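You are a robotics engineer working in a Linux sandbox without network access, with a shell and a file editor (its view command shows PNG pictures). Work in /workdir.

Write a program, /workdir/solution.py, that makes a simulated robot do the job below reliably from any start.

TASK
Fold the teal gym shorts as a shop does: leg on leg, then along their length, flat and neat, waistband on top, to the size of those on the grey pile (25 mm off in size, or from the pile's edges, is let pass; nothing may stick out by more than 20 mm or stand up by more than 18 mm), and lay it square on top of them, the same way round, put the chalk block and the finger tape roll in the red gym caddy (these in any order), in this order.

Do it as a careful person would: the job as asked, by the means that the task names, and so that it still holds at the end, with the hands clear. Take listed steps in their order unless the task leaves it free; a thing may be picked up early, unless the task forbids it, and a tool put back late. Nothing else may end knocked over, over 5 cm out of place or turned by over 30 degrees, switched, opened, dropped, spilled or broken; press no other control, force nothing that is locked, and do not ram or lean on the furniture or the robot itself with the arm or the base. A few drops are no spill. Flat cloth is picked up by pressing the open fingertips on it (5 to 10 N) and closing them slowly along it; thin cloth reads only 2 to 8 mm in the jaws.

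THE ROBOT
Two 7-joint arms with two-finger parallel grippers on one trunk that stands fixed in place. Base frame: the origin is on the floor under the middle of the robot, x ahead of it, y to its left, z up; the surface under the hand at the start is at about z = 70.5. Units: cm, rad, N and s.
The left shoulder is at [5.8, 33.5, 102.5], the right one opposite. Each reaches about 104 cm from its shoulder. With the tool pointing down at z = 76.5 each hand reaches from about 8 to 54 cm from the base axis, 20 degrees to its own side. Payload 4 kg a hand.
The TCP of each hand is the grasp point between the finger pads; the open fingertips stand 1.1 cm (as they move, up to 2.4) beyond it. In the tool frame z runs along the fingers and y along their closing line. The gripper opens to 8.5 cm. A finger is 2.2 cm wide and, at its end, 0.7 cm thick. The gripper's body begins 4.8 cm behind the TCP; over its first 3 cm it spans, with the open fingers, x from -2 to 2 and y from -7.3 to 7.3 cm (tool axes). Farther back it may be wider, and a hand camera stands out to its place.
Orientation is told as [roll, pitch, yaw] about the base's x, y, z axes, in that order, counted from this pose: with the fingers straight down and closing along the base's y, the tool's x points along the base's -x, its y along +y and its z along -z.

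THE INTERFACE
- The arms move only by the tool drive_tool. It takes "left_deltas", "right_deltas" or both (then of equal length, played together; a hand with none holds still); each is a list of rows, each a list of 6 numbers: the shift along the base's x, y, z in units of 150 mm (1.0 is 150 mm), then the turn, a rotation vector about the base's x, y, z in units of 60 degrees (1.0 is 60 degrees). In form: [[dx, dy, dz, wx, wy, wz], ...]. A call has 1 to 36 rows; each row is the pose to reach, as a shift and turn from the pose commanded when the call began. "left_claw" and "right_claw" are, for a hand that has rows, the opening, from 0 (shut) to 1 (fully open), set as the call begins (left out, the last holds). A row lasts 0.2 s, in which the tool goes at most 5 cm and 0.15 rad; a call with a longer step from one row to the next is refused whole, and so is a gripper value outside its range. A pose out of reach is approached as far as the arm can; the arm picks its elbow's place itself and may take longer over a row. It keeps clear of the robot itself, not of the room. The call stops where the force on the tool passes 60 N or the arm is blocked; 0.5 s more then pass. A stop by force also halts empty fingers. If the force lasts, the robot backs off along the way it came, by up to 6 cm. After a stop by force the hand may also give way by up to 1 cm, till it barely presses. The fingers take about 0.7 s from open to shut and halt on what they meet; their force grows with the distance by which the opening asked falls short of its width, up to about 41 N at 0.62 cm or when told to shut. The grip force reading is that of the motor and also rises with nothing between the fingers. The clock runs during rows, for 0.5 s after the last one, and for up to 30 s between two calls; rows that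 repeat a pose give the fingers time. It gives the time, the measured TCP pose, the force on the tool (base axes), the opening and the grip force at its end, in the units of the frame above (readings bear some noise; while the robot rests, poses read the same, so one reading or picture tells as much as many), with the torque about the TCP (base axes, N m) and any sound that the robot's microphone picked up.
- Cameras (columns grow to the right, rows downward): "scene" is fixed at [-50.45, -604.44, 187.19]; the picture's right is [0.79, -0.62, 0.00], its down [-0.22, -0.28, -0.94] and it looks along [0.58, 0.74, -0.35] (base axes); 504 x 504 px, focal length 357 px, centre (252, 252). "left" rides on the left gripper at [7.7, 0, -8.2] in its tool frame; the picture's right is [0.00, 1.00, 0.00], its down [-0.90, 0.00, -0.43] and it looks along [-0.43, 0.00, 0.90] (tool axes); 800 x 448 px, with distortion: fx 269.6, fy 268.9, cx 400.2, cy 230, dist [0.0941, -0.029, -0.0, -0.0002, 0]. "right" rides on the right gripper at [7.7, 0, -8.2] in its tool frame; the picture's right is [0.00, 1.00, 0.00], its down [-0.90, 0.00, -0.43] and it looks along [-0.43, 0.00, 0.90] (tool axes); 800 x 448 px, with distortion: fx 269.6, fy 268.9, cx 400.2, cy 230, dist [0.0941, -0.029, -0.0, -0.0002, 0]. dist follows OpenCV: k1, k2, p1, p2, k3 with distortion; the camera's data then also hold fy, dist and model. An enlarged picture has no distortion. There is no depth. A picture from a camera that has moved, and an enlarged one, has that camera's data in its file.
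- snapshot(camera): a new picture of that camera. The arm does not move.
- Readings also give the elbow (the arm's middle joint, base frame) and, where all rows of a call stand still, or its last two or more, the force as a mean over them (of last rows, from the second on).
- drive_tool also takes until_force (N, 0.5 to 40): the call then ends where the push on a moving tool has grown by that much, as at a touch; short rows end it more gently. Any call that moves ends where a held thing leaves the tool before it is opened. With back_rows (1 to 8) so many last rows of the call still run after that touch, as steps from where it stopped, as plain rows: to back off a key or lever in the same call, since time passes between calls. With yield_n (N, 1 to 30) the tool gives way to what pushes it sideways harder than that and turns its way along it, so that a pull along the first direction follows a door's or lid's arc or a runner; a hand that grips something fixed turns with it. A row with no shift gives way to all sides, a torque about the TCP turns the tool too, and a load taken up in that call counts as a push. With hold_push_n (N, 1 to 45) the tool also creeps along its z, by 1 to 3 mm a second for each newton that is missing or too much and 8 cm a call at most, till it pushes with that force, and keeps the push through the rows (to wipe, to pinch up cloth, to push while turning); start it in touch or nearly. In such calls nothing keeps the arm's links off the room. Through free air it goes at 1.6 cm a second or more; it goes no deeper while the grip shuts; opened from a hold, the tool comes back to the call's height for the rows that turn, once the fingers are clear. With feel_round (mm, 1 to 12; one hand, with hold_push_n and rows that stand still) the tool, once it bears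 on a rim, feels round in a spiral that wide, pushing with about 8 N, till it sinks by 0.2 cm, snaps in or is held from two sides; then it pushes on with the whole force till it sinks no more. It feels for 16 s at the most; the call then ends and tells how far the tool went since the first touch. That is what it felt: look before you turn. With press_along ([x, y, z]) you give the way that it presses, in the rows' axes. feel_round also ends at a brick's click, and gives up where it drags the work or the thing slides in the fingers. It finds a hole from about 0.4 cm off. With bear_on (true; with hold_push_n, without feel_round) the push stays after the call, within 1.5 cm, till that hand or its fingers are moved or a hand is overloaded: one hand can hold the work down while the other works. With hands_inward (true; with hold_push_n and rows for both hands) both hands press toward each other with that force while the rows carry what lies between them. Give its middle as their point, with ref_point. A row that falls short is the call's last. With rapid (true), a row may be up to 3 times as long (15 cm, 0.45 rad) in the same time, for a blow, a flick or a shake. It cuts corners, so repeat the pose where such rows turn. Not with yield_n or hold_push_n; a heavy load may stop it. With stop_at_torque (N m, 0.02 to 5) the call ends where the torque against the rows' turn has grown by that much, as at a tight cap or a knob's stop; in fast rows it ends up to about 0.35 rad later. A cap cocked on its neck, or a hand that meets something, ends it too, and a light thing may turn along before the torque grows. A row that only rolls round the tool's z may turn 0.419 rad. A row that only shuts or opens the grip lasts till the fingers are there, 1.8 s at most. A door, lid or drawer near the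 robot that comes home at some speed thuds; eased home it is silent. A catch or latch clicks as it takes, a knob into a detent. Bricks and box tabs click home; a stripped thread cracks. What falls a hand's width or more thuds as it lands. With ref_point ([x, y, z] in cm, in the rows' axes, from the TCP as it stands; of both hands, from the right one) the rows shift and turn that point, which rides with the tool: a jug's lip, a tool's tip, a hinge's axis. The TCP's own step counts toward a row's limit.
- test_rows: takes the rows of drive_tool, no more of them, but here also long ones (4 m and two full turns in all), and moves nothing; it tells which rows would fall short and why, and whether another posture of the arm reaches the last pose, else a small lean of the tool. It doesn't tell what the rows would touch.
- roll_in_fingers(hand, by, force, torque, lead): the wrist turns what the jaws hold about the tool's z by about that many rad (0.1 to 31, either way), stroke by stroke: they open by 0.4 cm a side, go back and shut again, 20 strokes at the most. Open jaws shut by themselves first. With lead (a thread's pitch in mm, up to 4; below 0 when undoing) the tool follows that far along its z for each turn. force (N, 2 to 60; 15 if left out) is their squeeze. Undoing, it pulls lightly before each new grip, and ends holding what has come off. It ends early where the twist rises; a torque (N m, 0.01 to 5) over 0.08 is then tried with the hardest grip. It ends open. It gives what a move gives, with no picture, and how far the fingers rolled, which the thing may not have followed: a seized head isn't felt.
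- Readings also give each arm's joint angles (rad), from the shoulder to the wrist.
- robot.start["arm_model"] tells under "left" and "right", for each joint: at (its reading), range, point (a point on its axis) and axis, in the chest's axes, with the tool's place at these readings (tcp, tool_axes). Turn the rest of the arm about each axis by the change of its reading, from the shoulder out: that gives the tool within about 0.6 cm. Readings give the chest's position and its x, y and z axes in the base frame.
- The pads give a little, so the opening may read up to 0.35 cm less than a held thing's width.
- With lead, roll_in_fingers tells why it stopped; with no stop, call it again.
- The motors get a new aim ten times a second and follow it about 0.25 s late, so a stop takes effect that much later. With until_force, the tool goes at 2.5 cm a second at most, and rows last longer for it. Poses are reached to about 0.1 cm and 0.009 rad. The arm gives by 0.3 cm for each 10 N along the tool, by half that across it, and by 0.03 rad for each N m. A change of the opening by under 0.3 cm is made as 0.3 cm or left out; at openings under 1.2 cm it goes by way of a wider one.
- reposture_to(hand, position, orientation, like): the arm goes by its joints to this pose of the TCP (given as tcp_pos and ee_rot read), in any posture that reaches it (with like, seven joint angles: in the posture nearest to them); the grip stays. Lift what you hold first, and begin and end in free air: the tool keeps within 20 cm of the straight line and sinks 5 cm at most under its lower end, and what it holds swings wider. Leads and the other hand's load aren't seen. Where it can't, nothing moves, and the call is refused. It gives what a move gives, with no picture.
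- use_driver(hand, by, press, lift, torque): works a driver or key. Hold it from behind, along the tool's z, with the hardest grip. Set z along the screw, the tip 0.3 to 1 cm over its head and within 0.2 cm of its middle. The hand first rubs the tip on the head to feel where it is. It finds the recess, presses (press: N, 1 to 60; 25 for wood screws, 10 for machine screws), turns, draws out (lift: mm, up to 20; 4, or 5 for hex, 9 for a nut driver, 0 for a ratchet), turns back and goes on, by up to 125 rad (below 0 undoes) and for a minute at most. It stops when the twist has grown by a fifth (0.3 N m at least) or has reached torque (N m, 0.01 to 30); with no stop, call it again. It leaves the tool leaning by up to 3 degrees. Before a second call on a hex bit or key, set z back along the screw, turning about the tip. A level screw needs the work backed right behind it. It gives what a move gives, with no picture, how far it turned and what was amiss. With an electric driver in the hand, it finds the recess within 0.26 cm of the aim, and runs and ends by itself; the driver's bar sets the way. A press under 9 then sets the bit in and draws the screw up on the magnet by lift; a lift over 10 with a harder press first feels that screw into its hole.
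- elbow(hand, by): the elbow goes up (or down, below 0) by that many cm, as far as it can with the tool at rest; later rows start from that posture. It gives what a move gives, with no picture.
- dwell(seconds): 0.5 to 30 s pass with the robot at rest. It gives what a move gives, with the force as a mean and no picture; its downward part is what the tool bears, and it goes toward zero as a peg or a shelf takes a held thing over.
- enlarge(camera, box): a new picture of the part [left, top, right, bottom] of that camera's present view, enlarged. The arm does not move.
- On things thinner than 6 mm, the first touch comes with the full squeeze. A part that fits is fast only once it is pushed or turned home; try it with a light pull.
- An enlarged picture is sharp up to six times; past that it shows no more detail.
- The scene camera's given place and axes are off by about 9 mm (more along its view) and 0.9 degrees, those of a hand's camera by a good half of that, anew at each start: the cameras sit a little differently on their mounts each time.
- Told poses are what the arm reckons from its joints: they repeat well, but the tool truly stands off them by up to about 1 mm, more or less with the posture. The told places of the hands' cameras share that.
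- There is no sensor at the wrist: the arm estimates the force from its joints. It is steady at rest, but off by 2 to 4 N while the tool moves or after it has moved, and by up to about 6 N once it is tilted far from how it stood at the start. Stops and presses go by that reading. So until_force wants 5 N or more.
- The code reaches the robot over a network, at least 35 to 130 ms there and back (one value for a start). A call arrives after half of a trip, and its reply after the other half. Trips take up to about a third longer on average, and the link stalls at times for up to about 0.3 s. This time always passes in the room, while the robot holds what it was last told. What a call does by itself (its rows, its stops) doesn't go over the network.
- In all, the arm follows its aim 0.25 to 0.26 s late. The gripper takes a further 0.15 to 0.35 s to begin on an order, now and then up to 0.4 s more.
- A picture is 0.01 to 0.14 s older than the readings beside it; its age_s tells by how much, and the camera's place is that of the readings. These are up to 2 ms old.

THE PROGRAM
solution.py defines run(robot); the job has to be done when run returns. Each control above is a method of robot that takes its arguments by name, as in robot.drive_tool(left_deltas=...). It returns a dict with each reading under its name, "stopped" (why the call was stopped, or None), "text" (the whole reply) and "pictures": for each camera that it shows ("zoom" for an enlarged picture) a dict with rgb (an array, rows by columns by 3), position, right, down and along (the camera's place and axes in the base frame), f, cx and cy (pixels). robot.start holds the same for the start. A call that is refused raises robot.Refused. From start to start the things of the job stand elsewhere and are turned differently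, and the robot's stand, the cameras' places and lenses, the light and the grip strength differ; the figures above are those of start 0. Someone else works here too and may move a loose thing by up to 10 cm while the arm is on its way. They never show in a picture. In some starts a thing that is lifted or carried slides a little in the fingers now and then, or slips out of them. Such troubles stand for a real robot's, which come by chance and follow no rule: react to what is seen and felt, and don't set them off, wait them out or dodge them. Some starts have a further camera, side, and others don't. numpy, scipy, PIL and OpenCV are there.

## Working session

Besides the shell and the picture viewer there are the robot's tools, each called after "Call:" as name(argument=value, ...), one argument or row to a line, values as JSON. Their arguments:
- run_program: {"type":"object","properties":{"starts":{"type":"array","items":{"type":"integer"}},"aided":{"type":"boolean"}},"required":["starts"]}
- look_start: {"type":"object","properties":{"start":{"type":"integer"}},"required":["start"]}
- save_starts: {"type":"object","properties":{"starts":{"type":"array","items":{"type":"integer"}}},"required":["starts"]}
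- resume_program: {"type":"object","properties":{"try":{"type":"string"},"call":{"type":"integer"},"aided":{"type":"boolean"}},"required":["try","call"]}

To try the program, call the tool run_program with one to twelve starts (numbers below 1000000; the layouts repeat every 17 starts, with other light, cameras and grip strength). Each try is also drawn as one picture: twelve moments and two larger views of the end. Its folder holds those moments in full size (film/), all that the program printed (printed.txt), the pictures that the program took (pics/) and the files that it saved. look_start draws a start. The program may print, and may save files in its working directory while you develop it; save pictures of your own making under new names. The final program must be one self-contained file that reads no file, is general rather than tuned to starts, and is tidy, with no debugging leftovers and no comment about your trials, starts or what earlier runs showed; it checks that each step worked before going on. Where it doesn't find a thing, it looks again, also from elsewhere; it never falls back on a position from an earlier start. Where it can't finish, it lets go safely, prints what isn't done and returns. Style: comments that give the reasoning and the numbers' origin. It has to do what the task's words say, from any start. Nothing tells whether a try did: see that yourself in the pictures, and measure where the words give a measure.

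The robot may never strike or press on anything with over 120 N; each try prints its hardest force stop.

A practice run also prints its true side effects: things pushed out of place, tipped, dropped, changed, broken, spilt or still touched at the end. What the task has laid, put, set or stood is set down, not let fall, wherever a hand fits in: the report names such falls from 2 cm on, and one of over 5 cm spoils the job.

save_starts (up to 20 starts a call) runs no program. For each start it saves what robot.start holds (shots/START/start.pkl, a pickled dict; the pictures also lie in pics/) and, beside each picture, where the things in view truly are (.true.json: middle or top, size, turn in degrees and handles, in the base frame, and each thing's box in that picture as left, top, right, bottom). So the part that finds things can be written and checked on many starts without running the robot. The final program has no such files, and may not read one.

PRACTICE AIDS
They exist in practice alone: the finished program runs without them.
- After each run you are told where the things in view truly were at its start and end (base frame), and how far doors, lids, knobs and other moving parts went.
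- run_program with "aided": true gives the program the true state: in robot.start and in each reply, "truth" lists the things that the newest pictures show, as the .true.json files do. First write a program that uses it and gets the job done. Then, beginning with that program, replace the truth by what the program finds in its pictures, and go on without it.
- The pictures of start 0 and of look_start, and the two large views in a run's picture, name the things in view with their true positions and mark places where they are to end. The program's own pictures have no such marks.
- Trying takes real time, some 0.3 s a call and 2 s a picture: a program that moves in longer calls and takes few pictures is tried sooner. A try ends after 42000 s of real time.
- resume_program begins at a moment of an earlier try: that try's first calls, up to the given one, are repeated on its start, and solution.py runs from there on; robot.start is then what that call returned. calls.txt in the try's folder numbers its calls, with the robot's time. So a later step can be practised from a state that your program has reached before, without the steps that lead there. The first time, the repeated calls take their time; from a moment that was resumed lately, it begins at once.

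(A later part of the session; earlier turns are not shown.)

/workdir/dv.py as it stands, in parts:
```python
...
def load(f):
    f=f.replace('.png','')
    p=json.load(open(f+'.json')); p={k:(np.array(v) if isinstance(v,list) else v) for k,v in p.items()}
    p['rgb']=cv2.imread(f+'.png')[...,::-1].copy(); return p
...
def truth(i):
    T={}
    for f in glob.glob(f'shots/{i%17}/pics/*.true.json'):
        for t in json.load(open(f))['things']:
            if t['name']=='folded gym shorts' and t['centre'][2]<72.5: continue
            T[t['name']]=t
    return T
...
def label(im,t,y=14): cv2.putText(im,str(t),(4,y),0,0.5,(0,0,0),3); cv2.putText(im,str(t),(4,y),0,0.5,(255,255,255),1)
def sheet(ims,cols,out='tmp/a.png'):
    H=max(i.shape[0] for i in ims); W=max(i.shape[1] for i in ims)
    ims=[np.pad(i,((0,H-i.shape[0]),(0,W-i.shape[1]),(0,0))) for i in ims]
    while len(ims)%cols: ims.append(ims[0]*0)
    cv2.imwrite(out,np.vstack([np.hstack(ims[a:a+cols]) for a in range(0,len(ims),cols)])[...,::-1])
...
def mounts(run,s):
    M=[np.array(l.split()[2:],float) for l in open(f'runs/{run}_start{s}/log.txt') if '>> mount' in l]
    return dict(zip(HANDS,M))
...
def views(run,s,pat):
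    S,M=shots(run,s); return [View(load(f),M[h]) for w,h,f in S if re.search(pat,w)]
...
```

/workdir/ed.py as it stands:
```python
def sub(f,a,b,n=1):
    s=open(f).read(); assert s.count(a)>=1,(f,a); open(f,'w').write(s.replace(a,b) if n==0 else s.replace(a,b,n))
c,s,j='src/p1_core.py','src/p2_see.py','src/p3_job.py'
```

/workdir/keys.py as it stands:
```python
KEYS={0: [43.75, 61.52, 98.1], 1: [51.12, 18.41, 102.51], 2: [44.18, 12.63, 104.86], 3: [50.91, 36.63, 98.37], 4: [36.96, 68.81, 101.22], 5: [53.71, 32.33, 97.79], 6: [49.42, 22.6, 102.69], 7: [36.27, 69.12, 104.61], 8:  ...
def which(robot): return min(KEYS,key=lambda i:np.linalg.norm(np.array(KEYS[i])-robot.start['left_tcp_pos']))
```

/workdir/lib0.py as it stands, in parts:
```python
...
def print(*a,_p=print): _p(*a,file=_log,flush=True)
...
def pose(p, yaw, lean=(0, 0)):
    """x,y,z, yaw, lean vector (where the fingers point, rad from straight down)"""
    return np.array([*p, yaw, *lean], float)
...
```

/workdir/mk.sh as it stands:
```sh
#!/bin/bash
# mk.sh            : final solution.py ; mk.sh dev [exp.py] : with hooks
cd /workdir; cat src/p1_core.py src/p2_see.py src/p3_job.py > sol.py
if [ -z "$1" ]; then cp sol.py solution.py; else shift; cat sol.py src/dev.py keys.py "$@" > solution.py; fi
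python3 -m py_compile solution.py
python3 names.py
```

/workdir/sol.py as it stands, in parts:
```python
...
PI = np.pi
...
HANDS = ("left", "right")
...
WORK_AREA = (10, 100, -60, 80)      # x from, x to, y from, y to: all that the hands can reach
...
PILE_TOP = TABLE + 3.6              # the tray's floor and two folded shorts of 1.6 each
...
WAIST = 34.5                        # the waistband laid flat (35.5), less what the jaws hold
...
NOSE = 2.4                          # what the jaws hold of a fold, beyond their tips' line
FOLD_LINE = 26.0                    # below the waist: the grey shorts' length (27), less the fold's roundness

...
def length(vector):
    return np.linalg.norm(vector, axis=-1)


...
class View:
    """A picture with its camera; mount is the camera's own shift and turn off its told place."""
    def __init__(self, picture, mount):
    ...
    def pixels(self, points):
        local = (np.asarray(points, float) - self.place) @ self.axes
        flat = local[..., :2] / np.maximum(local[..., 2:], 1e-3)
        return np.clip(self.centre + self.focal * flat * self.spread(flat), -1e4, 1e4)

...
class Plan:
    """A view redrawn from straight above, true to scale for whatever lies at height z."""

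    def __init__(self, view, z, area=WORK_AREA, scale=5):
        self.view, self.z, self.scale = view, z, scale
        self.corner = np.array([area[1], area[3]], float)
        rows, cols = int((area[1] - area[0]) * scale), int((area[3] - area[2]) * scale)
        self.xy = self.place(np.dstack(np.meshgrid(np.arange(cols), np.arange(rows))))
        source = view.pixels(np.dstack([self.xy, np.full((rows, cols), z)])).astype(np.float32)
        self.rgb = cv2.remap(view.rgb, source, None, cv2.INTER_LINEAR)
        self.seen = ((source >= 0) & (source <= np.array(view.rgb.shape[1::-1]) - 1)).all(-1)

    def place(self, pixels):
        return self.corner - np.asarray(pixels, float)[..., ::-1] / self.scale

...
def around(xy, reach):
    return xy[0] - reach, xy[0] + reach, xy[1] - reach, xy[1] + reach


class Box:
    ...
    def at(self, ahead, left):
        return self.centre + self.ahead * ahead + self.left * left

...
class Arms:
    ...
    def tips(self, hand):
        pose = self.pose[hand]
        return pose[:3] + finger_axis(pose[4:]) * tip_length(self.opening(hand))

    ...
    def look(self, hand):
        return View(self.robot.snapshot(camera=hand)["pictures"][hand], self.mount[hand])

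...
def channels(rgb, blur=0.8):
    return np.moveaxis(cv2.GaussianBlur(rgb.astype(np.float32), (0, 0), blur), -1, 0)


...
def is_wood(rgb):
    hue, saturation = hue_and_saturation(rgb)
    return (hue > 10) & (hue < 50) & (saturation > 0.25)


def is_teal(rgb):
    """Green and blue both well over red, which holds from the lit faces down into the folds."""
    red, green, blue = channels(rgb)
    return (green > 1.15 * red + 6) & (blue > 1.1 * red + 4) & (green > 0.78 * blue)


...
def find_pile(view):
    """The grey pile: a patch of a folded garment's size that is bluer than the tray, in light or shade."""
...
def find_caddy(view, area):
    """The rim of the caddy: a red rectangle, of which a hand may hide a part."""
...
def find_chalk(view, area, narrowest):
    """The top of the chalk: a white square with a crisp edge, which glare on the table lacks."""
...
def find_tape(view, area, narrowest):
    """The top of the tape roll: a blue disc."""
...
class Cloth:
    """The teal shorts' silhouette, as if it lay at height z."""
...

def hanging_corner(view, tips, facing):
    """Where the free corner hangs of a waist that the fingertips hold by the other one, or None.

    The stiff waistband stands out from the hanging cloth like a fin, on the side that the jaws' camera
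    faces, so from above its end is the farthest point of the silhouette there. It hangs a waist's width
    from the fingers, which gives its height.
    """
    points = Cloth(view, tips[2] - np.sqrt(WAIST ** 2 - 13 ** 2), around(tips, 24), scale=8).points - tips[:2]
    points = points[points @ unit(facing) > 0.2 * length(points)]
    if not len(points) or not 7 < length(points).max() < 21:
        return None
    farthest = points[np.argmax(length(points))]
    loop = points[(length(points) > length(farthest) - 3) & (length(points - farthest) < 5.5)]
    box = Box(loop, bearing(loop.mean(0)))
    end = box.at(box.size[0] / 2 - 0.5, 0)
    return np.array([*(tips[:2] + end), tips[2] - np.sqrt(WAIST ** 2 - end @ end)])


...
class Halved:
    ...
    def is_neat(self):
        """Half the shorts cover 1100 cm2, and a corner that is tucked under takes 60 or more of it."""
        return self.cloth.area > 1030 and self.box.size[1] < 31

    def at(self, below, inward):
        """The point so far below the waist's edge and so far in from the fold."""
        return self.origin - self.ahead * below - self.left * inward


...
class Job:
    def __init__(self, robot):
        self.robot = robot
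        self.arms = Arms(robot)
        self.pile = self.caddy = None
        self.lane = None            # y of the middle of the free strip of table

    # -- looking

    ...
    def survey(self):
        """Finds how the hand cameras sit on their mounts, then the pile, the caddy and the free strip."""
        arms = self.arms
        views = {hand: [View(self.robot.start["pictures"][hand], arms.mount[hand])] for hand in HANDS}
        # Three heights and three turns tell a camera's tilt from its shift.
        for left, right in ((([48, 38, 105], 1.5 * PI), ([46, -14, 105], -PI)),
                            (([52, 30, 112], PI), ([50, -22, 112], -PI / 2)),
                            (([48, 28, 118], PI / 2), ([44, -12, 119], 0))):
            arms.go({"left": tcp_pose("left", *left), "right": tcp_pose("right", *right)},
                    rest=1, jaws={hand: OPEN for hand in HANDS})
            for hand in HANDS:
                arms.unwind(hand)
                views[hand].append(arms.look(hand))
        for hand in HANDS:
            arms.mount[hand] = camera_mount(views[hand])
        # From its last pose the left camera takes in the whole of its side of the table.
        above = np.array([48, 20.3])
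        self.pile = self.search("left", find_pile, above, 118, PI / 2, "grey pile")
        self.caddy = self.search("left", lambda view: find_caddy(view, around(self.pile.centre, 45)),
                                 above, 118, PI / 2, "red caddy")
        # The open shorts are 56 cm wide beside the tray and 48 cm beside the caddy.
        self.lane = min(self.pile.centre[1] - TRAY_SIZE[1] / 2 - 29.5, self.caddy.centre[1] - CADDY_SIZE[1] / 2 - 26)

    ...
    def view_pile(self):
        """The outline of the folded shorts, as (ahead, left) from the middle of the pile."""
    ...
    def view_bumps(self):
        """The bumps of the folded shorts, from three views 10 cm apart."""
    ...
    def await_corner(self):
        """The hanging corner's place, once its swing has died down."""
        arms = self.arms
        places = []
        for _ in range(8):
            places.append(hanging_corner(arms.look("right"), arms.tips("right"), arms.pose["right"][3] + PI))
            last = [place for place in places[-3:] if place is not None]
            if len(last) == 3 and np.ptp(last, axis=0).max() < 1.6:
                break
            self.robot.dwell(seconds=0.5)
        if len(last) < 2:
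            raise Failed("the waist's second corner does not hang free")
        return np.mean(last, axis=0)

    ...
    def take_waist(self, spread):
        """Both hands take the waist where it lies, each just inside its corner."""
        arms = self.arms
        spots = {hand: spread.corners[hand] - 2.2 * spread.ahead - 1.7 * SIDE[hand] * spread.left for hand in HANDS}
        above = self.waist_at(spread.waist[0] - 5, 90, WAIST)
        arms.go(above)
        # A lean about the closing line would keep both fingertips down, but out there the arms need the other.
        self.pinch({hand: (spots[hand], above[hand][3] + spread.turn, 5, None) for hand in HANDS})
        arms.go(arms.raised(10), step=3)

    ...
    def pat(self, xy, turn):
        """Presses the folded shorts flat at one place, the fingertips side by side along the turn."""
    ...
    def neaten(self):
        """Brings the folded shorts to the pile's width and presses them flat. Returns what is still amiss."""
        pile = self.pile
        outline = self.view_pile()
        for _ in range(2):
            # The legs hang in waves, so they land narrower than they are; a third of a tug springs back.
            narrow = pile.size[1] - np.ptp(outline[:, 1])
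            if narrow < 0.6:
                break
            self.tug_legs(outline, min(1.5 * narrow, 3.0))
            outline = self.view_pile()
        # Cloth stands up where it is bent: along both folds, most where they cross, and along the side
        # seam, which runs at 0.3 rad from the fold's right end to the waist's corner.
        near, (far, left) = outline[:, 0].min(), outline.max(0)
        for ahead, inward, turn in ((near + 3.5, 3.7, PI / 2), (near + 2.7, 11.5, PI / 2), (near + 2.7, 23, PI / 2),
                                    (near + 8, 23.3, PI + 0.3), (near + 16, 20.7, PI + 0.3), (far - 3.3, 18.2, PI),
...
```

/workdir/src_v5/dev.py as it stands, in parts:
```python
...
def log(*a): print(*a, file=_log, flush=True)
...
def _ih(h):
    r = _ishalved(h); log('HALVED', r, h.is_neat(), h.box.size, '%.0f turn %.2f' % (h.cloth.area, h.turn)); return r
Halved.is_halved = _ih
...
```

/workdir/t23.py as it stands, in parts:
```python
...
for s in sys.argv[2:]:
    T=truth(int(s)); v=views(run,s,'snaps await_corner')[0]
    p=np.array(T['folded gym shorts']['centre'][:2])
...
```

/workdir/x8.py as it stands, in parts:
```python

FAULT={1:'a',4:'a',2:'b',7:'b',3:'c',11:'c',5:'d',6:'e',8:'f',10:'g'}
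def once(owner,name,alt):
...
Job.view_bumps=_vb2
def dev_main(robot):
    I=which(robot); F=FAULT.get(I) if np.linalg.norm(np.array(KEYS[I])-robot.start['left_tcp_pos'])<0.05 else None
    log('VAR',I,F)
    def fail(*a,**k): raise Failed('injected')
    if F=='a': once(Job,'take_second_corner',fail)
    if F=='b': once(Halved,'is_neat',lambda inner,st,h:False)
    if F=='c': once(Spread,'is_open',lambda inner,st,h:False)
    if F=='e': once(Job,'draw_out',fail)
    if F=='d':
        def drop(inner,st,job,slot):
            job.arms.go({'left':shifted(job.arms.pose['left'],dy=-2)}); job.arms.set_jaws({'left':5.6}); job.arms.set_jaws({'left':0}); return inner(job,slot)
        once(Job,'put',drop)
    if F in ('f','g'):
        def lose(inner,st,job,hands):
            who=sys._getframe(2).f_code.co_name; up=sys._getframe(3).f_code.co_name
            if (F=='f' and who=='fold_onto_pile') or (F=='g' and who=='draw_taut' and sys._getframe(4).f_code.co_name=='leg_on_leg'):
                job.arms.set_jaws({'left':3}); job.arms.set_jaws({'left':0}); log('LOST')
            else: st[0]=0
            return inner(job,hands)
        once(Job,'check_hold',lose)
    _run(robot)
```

```bash
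cd /workdir && python3 - <<'E'
from ed import *
sub(s,'''    def __init__(self, view, z, area=WORK_AREA, scale=5):
        self.plan = Plan(view, z, area, scale)
        labels, count = ndimage.label(is_teal(self.plan.rgb))
''','''    def __init__(self, view, z, area=WORK_AREA, scale=5, is_cloth=is_teal):
        self.plan = Plan(view, z, area, scale)
        labels, count = ndimage.label(is_cloth(self.plan.rgb))
''')
sub(s,'''def hanging_corner(view, tips, facing):''','''def hanging_corner(view, tips, facing, grey):''')
sub(s,'''    points = Cloth(view, tips[2] - np.sqrt(WAIST ** 2 - 13 ** 2), around(tips, 24), scale=8).points - tips[:2]
''','''    def is_pale_teal(rgb):
        """Seen edge-on, the cloth is nearly white: only an eighth greener than this camera shows grey."""
        red, green, blue = channels(rgb)
        return (green > max(1.06 * grey[1] / grey[0], 1) * red + 3) & (np.abs(blue - green) < 0.2 * green)

    level = tips[2] - np.sqrt(WAIST ** 2 - 13 ** 2)
    points = Cloth(view, level, around(tips, 24), 8, is_pale_teal).points - tips[:2]
''')
sub(j,'''        self.lane = None            # y of the middle of the free strip of table
''','''        self.lane = None            # y of the middle of the free strip of table
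        self.grey = None            # the pile's colour in the right camera
''')
sub(j,'''        # The open shorts are 56 cm wide''','''        self.grey = np.median(Plan(views["right"][-1], PILE_TOP, around(self.pile.centre, 7)).rgb, axis=(0, 1))
        # The open shorts are 56 cm wide''')
sub(j,'''            places.append(hanging_corner(arms.look("right"), arms.tips("right"), arms.pose["right"][3] + PI))
''','''            facing = arms.pose["right"][3] + PI
            places.append(hanging_corner(arms.look("right"), arms.tips("right"), facing, self.grey))
''')
E
./mk.sh
cat > t24.py <<'E'
from dv import *
import sys
run=sys.argv[1]; ims=[]
for s in sys.argv[2:]:
    T=truth(int(s)); p=np.array(T['folded gym shorts']['centre'][:2])
    sv=[v for v in views(run,s,'snaps survey')][-1]; G=Plan(sv,PILE_TOP,around(p,7)); grey=np.median(G.rgb,axis=(0,1))
    V=views(run,s,'snaps await_corner')
    L=[l for l in open(f'runs/{run}_start{s}/log.txt')]
    A=[l for l in L if l.startswith('AWAIT')]; old=[l.split('corner')[1].strip() for l in L if '>> hanging' in l]
    import ast
    ab=A[0].split('abs')[1].replace('] [','],['); B,t=map(np.array,ast.literal_eval(ab.strip()))
    v=V[0]
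    if s=='29': t=np.array([41.93,-2.96,129.05]); B=np.array([46.6,6.4,96.8])
    c=hanging_corner(v,t,1.2,grey)
    print(s,grey,G.seen.all(),'%.2f'%(grey[1]/grey[0]),'sd',G.rgb.std((0,1)).round(),'old',old[0],'new',c,'err',c-B)
    red,green,blue=channels(v.rgb); m=(green > max(1.06 * grey[1] / grey[0], 1) * red + 3) & (np.abs(blue - green) < 0.2 * green)
    im=v.rgb.copy(); im[~m]//=3; cv2.circle(im,tuple(v.pixels(c).astype(int)),2,(255,0,0),-1); im=im[100:380,260:530].copy(); label(im,s); ims.append(im)
sheet(ims,6)
E
python3 t24.py 020 29 31 32 33 34 35 36 37 38 39 40 41
```

```text
29 [200. 185. 187.] False 0.93 sd [27. 25. 25.] old None new [46.86  6.68 96.29] err [ 0.26  0.28 -0.51]
31 [152. 145. 139.] True 0.95 sd [7. 7. 6.] old [47.56 -4.9  95.54] new [44.05  0.33 96.62] err [-3.65  3.13 -0.28]
32 [142. 142. 143.] True 1.00 sd [10. 10. 10.] old [44.36 -1.28 96.16] new [44.32 -1.16 96.19] err [-2.28  1.94 -0.21]
33 [167. 172. 179.] True 1.03 sd [12. 12. 13.] old [47.05  3.03 96.27] new [46.68  3.29 96.29] err [-2.22  2.49  0.19]
34 [120. 118. 116.] True 0.98 sd [7. 7. 7.] old [44.34 -4.51 96.45] new [44.4  -4.37 96.51] err [-2.5   2.03 -0.19]
35 [153. 153. 158.] True 1.00 sd [10. 10. 10.] old [46.34 -1.58 96.27] new [46.34 -1.43 96.32] err [-2.36  2.07  0.22]
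36 [159. 170. 179.] True 1.07 sd [10. 10. 11.] old [46.86 -1.71 96.25] new [46.85 -1.65 96.27] err [-2.35  2.75  0.27]
37 [193. 191. 192.] False 0.99 sd [34. 33. 34.] old [44.81  7.55 96.34] new [44.45  7.77 96.39] err [-2.55  1.57 -0.41]
38 [156. 157. 167.] True 1.01 sd [11. 11. 11.] old [47.57  6.44 96.27] new [47.45  6.58 96.29] err [-1.65  2.08  0.19]
39 [141. 137. 137.] True 0.97 sd [9. 9. 9.] old [48.45  5.39 96.16] new [48.29  5.7  96.2 ] err [-1.31  1.6   0.3 ]
40 [161. 161. 167.] True 1.00 sd [10. 10. 10.] old [46.19  3.1  96.11] new [45.95  3.34 96.15] err [-2.25  2.14 -0.25]
41 [166. 162. 166.] True 0.98 sd [11. 11. 11.] old [46.55  7.69 96.45] new [46.62  7.84 96.51] err [-2.58  1.84  0.11]
```

View /workdir/tmp/a.png

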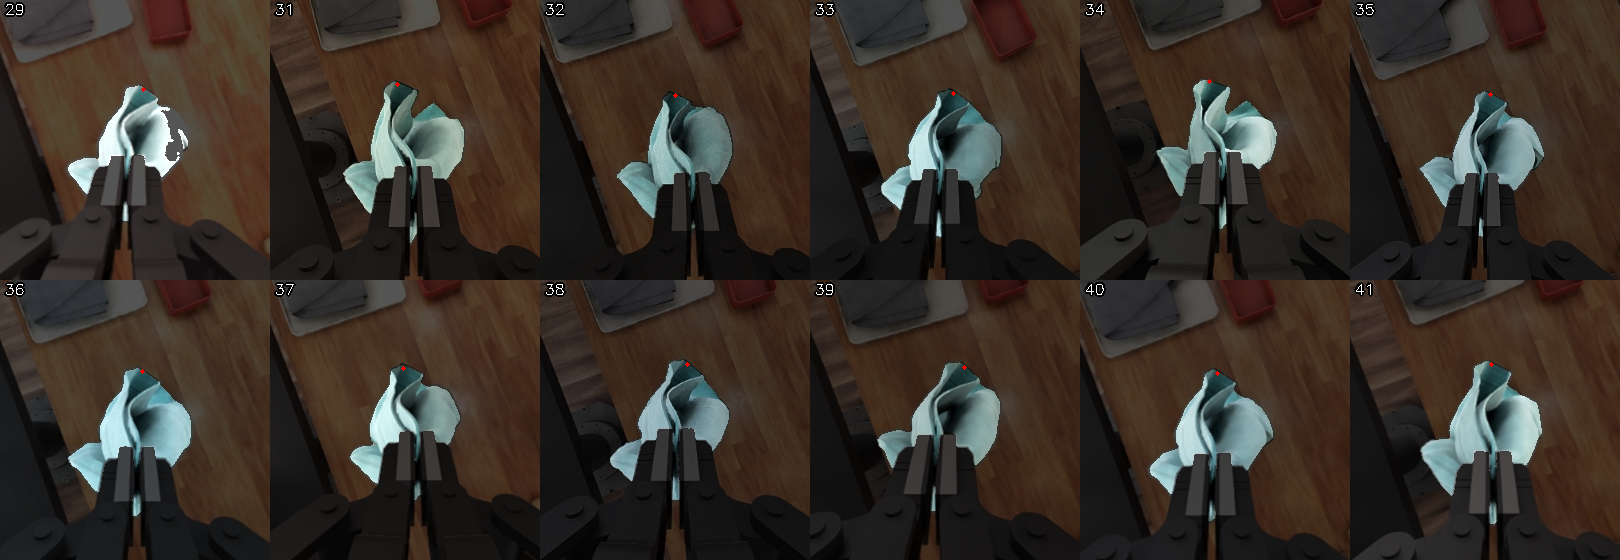

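```bash
cd /workdir && python3 - <<'E'
from ed import *
sub(j,'''        self.grey = np.median(Plan(views["right"][-1], PILE_TOP, around(self.pile.centre, 7)).rgb, axis=(0, 1))
''','''        sample = Plan(views["right"][-1], PILE_TOP, around(self.pile.at(-4, -7), 4))
        self.grey = np.median(sample.rgb, axis=(0, 1))
''')
E
./mk.sh; cat vt.py | head -40
```

```text
import json,cv2,numpy as np,sys
from lib0 import *
def load(f):
    f=f.replace('.png','')
    p=json.load(open(f+'.json')); p={k:(np.array(v) if isinstance(v,list) else v) for k,v in p.items()}
    p['rgb']=cv2.imread(f+'.png')[...,::-1].copy(); return p
def grid(im,box,s):
    im=im.copy()
    for x in range(int(np.ceil(box[0]/10))*10,int(box[1]),10):
        r=int((box[1]-x)*s); cv2.putText(im,str(x),(2,r+4),0,0.4,(255,255,0),1)
        for y in range(int(np.ceil(box[2]/10))*10,int(box[3]),10):
            c=int((box[3]-y)*s); cv2.drawMarker(im,(c,r),(255,255,0),cv2.MARKER_CROSS,5,1); cv2.putText(im,str(y),(c-10,12),0,0.4,(255,255,0),1)
    return im
if __name__=='__main__':
    # vt.py out x0,x1,y0,y1 scale z cols files
    box=tuple(map(float,sys.argv[2].split(','))); s=float(sys.argv[3]); z=float(sys.argv[4]); cols=int(sys.argv[5])
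    ims=[]
    for f in sys.argv[6:]:
        im=grid(ortho(load(f),z,box,s),box,s); cv2.putText(im,f.split('/')[1]+' '+f.split('/')[-1][:-4],(25,im.shape[0]-6),0,0.45,(255,255,255),1); ims.append(im)
    while len(ims)%cols: ims.append(ims[0]*0)
    cv2.imwrite(sys.argv[1],np.vstack([np.hstack(ims[a:a+cols]) for a in range(0,len(ims),cols)])[...,::-1])
```

Call:
save_starts(
  starts=[100,101,102,103,104,105,106,107,108,109,110,111,112,113,114,115,116,117,118,119],
)

```text
shots/100: start.pkl, pics/000_scene.true.json, pics/000_right.true.json, pics/000_left.true.json
shots/101: start.pkl, pics/000_scene.true.json, pics/000_right.true.json, pics/000_left.true.json, pics/000_side.true.json
shots/102: start.pkl, pics/000_scene.true.json, pics/000_right.true.json, pics/000_left.true.json
shots/103: start.pkl, pics/000_scene.true.json, pics/000_right.true.json, pics/000_left.true.json
shots/104: start.pkl, pics/000_scene.true.json, pics/000_right.true.json, pics/000_left.true.json
shots/105: start.pkl, pics/000_scene.true.json, pics/000_right.true.json, pics/000_left.true.json, pics/000_side.true.json
shots/106: start.pkl, pics/000_scene.true.json, pics/000_right.true.json, pics/000_left.true.json
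shots/107: start.pkl, pics/000_scene.true.json, pics/000_right.true.json, pics/000_left.true.json, pics/000_side.true.json
shots/108: start.pkl, pics/000_scene.true.json, pics/000_right.true.json, pics/000_left.true.json
shots/109: start.pkl, pics/000_scene.true.json, pics/000_right.true.json, pics/000_left.true.json, pics/000_side.true.json
shots/110: start.pkl, pics/000_scene.true.json, pics/000_right.true.json, pics/000_left.true.json, pics/000_side.true.json
shots/111: start.pkl, pics/000_scene.true.json, pics/000_right.true.json, pics/000_left.true.json, pics/000_side.true.json
shots/112: start.pkl, pics/000_scene.true.json, pics/000_right.true.json, pics/000_left.true.json
shots/113: start.pkl, pics/000_scene.true.json, pics/000_right.true.json, pics/000_left.true.json
shots/114: start.pkl, pics/000_scene.true.json, pics/000_right.true.json, pics/000_left.true.json
shots/115: start.pkl, pics/000_scene.true.json, pics/000_right.true.json, pics/000_left.true.json, pics/000_side.true.json
shots/116: start.pkl, pics/000_scene.true.json, pics/000_right.true.json, pics/000_left.true.json, pics/000_side.true.json
shots/117: start.pkl, pics/000_scene.true.json, pics/000_right.true.json, pics/000_left.true.json, pics/000_side.true.json
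shots/118: start.pkl, pics/000_scene.true.json, pics/000_right.true.json, pics/000_left.true.json
shots/119: start.pkl, pics/000_scene.true.json, pics/000_right.true.json, pics/000_left.true.json
```

Call:
save_starts(
  starts=[120,121,122,123,124,125,126,127,128,129,130,131,132,133,134,135,136,137,138,139],
)

```text
shots/120: start.pkl, pics/000_scene.true.json, pics/000_right.true.json, pics/000_left.true.json
shots/121: start.pkl, pics/000_scene.true.json, pics/000_right.true.json, pics/000_left.true.json
shots/122: start.pkl, pics/000_scene.true.json, pics/000_right.true.json, pics/000_left.true.json
shots/123: start.pkl, pics/000_scene.true.json, pics/000_right.true.json, pics/000_left.true.json, pics/000_side.true.json
shots/124: start.pkl, pics/000_scene.true.json, pics/000_right.true.json, pics/000_left.true.json
shots/125: start.pkl, pics/000_scene.true.json, pics/000_right.true.json, pics/000_left.true.json, pics/000_side.true.json
shots/126: start.pkl, pics/000_scene.true.json, pics/000_right.true.json, pics/000_left.true.json, pics/000_side.true.json
shots/127: start.pkl, pics/000_scene.true.json, pics/000_right.true.json, pics/000_left.true.json
shots/128: start.pkl, pics/000_scene.true.json, pics/000_right.true.json, pics/000_left.true.json
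shots/129: start.pkl, pics/000_scene.true.json, pics/000_right.true.json, pics/000_left.true.json
shots/130: start.pkl, pics/000_scene.true.json, pics/000_right.true.json, pics/000_left.true.json, pics/000_side.true.json
shots/131: start.pkl, pics/000_scene.true.json, pics/000_right.true.json, pics/000_left.true.json, pics/000_side.true.json
shots/132: start.pkl, pics/000_scene.true.json, pics/000_right.true.json, pics/000_left.true.json, pics/000_side.true.json
shots/133: start.pkl, pics/000_scene.true.json, pics/000_right.true.json, pics/000_left.true.json
shots/134: start.pkl, pics/000_scene.true.json, pics/000_right.true.json, pics/000_left.true.json
shots/135: start.pkl, pics/000_scene.true.json, pics/000_right.true.json, pics/000_left.true.json, pics/000_side.true.json
shots/136: start.pkl, pics/000_scene.true.json, pics/000_right.true.json, pics/000_left.true.json
shots/137: start.pkl, pics/000_scene.true.json, pics/000_right.true.json, pics/000_left.true.json
shots/138: start.pkl, pics/000_scene.true.json, pics/000_right.true.json, pics/000_left.true.json, pics/000_side.true.json
shots/139: start.pkl, pics/000_scene.true.json, pics/000_right.true.json, pics/000_left.true.json, pics/000_side.true.json
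```

Call:
save_starts(
  starts=[140,141,142,143,144,145,146,147,148,149,150,151,152,153,154,155,156,157,158,159],
)

```text
shots/140: start.pkl, pics/000_scene.true.json, pics/000_right.true.json, pics/000_left.true.json
shots/141: start.pkl, pics/000_scene.true.json, pics/000_right.true.json, pics/000_left.true.json
shots/142: start.pkl, pics/000_scene.true.json, pics/000_right.true.json, pics/000_left.true.json
shots/143: start.pkl, pics/000_scene.true.json, pics/000_right.true.json, pics/000_left.true.json, pics/000_side.true.json
shots/144: start.pkl, pics/000_scene.true.json, pics/000_right.true.json, pics/000_left.true.json
shots/145: start.pkl, pics/000_scene.true.json, pics/000_right.true.json, pics/000_left.true.json
shots/146: start.pkl, pics/000_scene.true.json, pics/000_right.true.json, pics/000_left.true.json
shots/147: start.pkl, pics/000_scene.true.json, pics/000_right.true.json, pics/000_left.true.json, pics/000_side.true.json
shots/148: start.pkl, pics/000_scene.true.json, pics/000_right.true.json, pics/000_left.true.json
shots/149: start.pkl, pics/000_scene.true.json, pics/000_right.true.json, pics/000_left.true.json
shots/150: start.pkl, pics/000_scene.true.json, pics/000_right.true.json, pics/000_left.true.json
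shots/151: start.pkl, pics/000_scene.true.json, pics/000_right.true.json, pics/000_left.true.json
shots/152: start.pkl, pics/000_scene.true.json, pics/000_right.true.json, pics/000_left.true.json
shots/153: start.pkl, pics/000_scene.true.json, pics/000_right.true.json, pics/000_left.true.json, pics/000_side.true.json
shots/154: start.pkl, pics/000_scene.true.json, pics/000_right.true.json, pics/000_left.true.json
shots/155: start.pkl, pics/000_scene.true.json, pics/000_right.true.json, pics/000_left.true.json
shots/156: start.pkl, pics/000_scene.true.json, pics/000_right.true.json, pics/000_left.true.json, pics/000_side.true.json
shots/157: start.pkl, pics/000_scene.true.json, pics/000_right.true.json, pics/000_left.true.json
shots/158: start.pkl, pics/000_scene.true.json, pics/000_right.true.json, pics/000_left.true.json
shots/159: start.pkl, pics/000_scene.true.json, pics/000_right.true.json, pics/000_left.true.json, pics/000_side.true.json
```

Call:
save_starts(
  starts=[160,161,162,163,164,165,166,167,168,169,170,171,172,173,174,175,176,177,178,179],
)

```text
shots/160: start.pkl, pics/000_scene.true.json, pics/000_right.true.json, pics/000_left.true.json
shots/161: start.pkl, pics/000_scene.true.json, pics/000_right.true.json, pics/000_left.true.json, pics/000_side.true.json
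shots/162: start.pkl, pics/000_scene.true.json, pics/000_right.true.json, pics/000_left.true.json, pics/000_side.true.json
shots/163: start.pkl, pics/000_scene.true.json, pics/000_right.true.json, pics/000_left.true.json
shots/164: start.pkl, pics/000_scene.true.json, pics/000_right.true.json, pics/000_left.true.json
shots/165: start.pkl, pics/000_scene.true.json, pics/000_right.true.json, pics/000_left.true.json
shots/166: start.pkl, pics/000_scene.true.json, pics/000_right.true.json, pics/000_left.true.json
shots/167: start.pkl, pics/000_scene.true.json, pics/000_right.true.json, pics/000_left.true.json, pics/000_side.true.json
shots/168: start.pkl, pics/000_scene.true.json, pics/000_right.true.json, pics/000_left.true.json
shots/169: start.pkl, pics/000_scene.true.json, pics/000_right.true.json, pics/000_left.true.json
shots/170: start.pkl, pics/000_scene.true.json, pics/000_right.true.json, pics/000_left.true.json, pics/000_side.true.json
shots/171: start.pkl, pics/000_scene.true.json, pics/000_right.true.json, pics/000_left.true.json
shots/172: start.pkl, pics/000_scene.true.json, pics/000_right.true.json, pics/000_left.true.json
shots/173: start.pkl, pics/000_scene.true.json, pics/000_right.true.json, pics/000_left.true.json, pics/000_side.true.json
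shots/174: start.pkl, pics/000_scene.true.json, pics/000_right.true.json, pics/000_left.true.json, pics/000_side.true.json
shots/175: start.pkl, pics/000_scene.true.json, pics/000_right.true.json, pics/000_left.true.json, pics/000_side.true.json
shots/176: start.pkl, pics/000_scene.true.json, pics/000_right.true.json, pics/000_left.true.json
shots/177: start.pkl, pics/000_scene.true.json, pics/000_right.true.json, pics/000_left.true.json
shots/178: start.pkl, pics/000_scene.true.json, pics/000_right.true.json, pics/000_left.true.json, pics/000_side.true.json
shots/179: start.pkl, pics/000_scene.true.json, pics/000_right.true.json, pics/000_left.true.json, pics/000_side.true.json
```

```bash
cd /workdir && cat > t25.py <<'E'
from dv import *
import sys
from multiprocessing import Pool
def one(s):
    T=truth(s); out=[]; ims=[]
    for h in HANDS:
        v=View(load(f'shots/{s}/pics/000_{h}'),np.zeros(6))
        def vis(t,z,r):
            c=np.array(t['centre'][:2]); P=v.pixels([[c[0]+a,c[1]+b,z] for a in(-r,r) for b in (-r,r)])
            return (P[:,0]>5).all() and (P[:,0]<795).all() and (P[:,1]>5).all() and (P[:,1]<443).all() and not ((P[:,1]>235)&(np.abs(P[:,0]-400)<330)).any()
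        for name,z,r,f in (('folded gym shorts',74,15,lambda c:find_pile(v)),('gym caddy',75,8,lambda c:find_caddy(v,around(c,30))),('chalk block',73.5,3.5,lambda c:find_chalk(v,around(c,35),4.2)),('finger tape roll',73,3,lambda c:find_tape(v,around(c,35),4.2))):
            t=T.get(name)
            if t is None or not vis(t,z,r): continue
            c=np.array(t['centre'][:2]); b=f(c); d=length(c-v.place[:2])/(v.place[2]-z)
            if d>0.75: continue
            out.append((s,h,name,None if b is None else round(float(length(b.centre-c)),1),round(d,2)))
    return out
if __name__=='__main__':
    R=sum(Pool(4).map(one,range(100,180)),[])
    for n in ('folded gym shorts','gym caddy','chalk block','finger tape roll'):
        r=[x for x in R if x[2]==n]; print(n,len(r),'bad',[(x[0],x[1][0],x[3],x[4]) for x in r if x[3] is None or x[3]>2.0])
E
time python3 t25.py
cat > t26.py <<'E'
from dv import *
L=[]
for s in range(100,180):
    for h in HANDS:
        im=load(f'shots/{s}/pics/000_{h}')['rgb']; w=is_wood(im); w[250:]=0
        L.append((s,h,im,im[:230].mean(),np.median(im[420:445,90:140].reshape(-1,3),0),(im[:230].min(-1)>250).mean()))
b=sorted(L,key=lambda x:x[3]); ims=[]
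gm=sorted(L,key=lambda x:x[4][1]/(x[4][0]+x[4][2])); wc=sorted(L,key=lambda x:x[4][2]/x[4][0])
for x in b[:2]+b[-4:]+gm[:1]+gm[-1:]+wc[:2]+wc[-2:]:
    im=cv2.resize(x[2],(400,224),interpolation=cv2.INTER_AREA); label(im,'%d %s'%x[:2]); ims.append(im)
sheet(ims,4)
E
python3 t26.py
```

```text
folded gym shorts 0 bad []
gym caddy 0 bad []
chalk block 0 bad []
finger tape roll 0 bad []
real	0m2.872s
user	0m4.048s
sys	0m0.580s
```

```bash
cd /workdir && python3 - <<'E'
import re
t=open('t25.py').read()
t=t.replace("def one(s):","GM=ndimage.binary_dilation(np.percentile([cv2.imread(f'shots/{s}/pics/000_left.png').max(-1) for s in range(100,140)],80,axis=0)<120,iterations=4); GM[:200]=0\ndef one(s):")
t=t.replace("for a in(-r,r) for b in (-r,r)]","for a in np.linspace(-r,r,7) for b in np.linspace(-r,r,7)]")
t=t.replace("not ((P[:,1]>235)&(np.abs(P[:,0]-400)<330)).any()","not GM[P[:,1].astype(int),P[:,0].astype(int)].any()").replace("d>0.75","d>1.05")
open('t25.py','w').write(t)
E
time python3 t25.py
```

```text
folded gym shorts 8 bad []
gym caddy 51 bad []
chalk block 50 bad [(149, 'l', None, np.float64(0.82)), (177, 'l', None, np.float64(0.81))]
finger tape roll 50 bad [(141, 'l', None, np.float64(0.94)), (147, 'l', 2.5, np.float64(1.01)), (161, 'l', 2.2, np.float64(0.91)), (171, 'l', 2.2, np.float64(0.98)), (175, 'l', None, np.float64(0.82))]
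real	0m26.566s
user	0m47.578s
sys	0m2.691s
```

View /workdir/tmp/a.png

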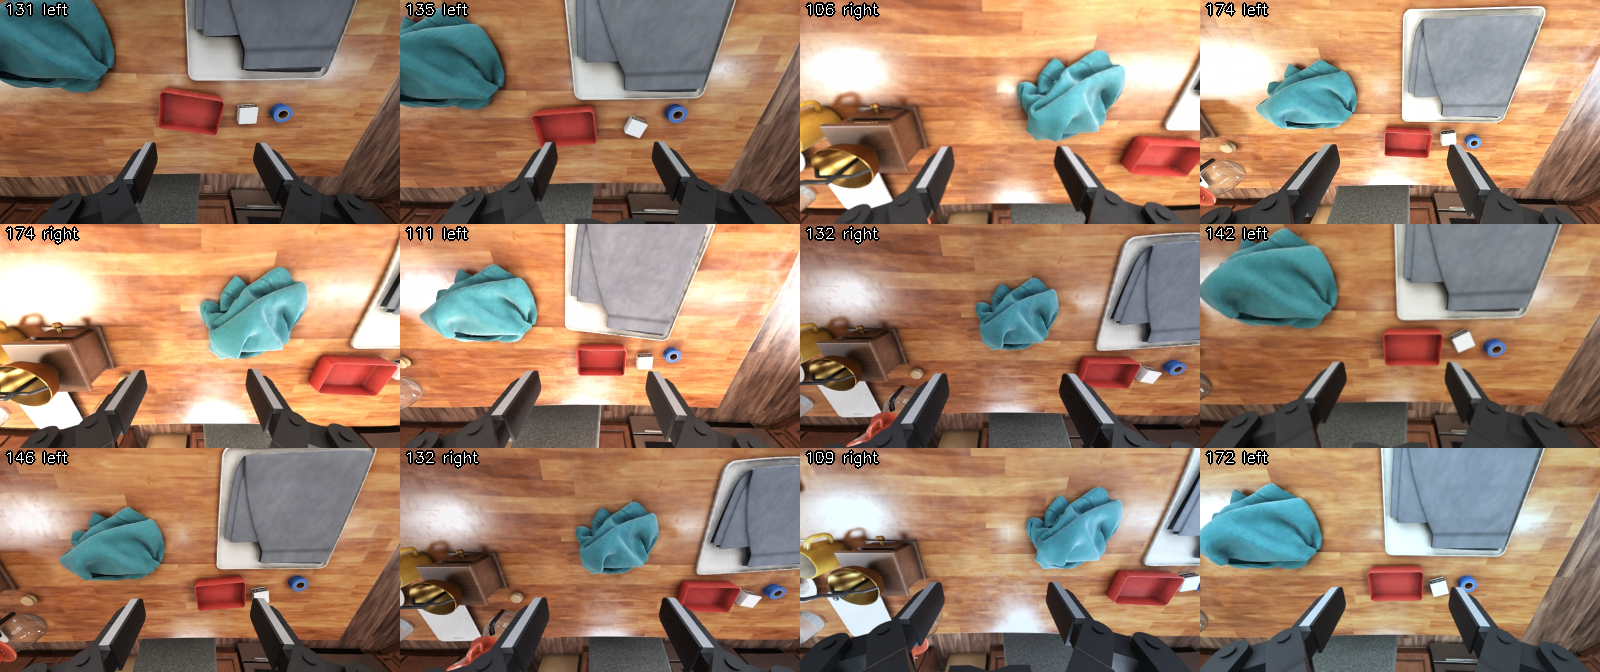

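```bash
cd /workdir && python3 - <<'E'
from ed import *
import pickle
sub(c,"FOLD_LINE = 26.0 ","FOLD_LINE = 25.6 ")
sub(j,'''        for _ in range(2):
            # The legs hang in waves''','''        for allowed in (0.6, 1.0):      # a tug also adds a little length, so the second is for need only
            # The legs hang in waves''')
sub(j,"if narrow < 0.6:","if narrow < allowed:")
sub(j,'''        # A lean about the closing line would keep both fingertips down, but out there the arms need the other.
''','')
sub('src/dev.py',"log('HALVED', r, h.is_neat(), h.box.size","log('HALVED', r, h.box.size")
K={s:[float(x) for x in pickle.load(open(f'shots/{s}/start.pkl','rb'))['left_tcp_pos']] for s in range(100,180)}
open('keys.py','a').write('KEYS.update(%r)\n'%K)
t=open('x8.py').read()
t=t.replace("FAULT={1:'a',4:'a',2:'b',7:'b',3:'c',11:'c',5:'d',6:'e',8:'f',10:'g'}","FAULT={142:'b',172:'b',146:'b'}")
t=t.replace("def dev_main(robot):",'''_neaten=Job.neaten
def _neaten2(job):
    r=_neaten(job); log('NEATEN',r)
    o=job.view_pile(); near,(far,left)=o[:,0].min(),o.max(0)
    for a,i,t in ((far-3,15.7,PI),(far-7.5,17,PI),(far-3,13,PI),(far-3,20,PI),(near+12,22,PI+.3),(near+6,26,PI+.3),(near+12,27.5,PI),(near+2.7,17,PI/2),(near+2.7,7,PI/2),(near+12,2.8,PI),(far-9,2.8,PI)):
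        job.pat(job.pile.at(a,left-i),t)
    job.view_bumps(); job.view_pile()
    return r
Job.neaten=_neaten2
def dev_main(robot):''')
open('x10.py','w').write(t)
E
./mk.sh dev x10.py; grep -n "FOLD_LINE =" sol.py
```

```text
48:FOLD_LINE = 25.6                    # below the waist: the grey shorts' length (27), less the fold's roundness
```

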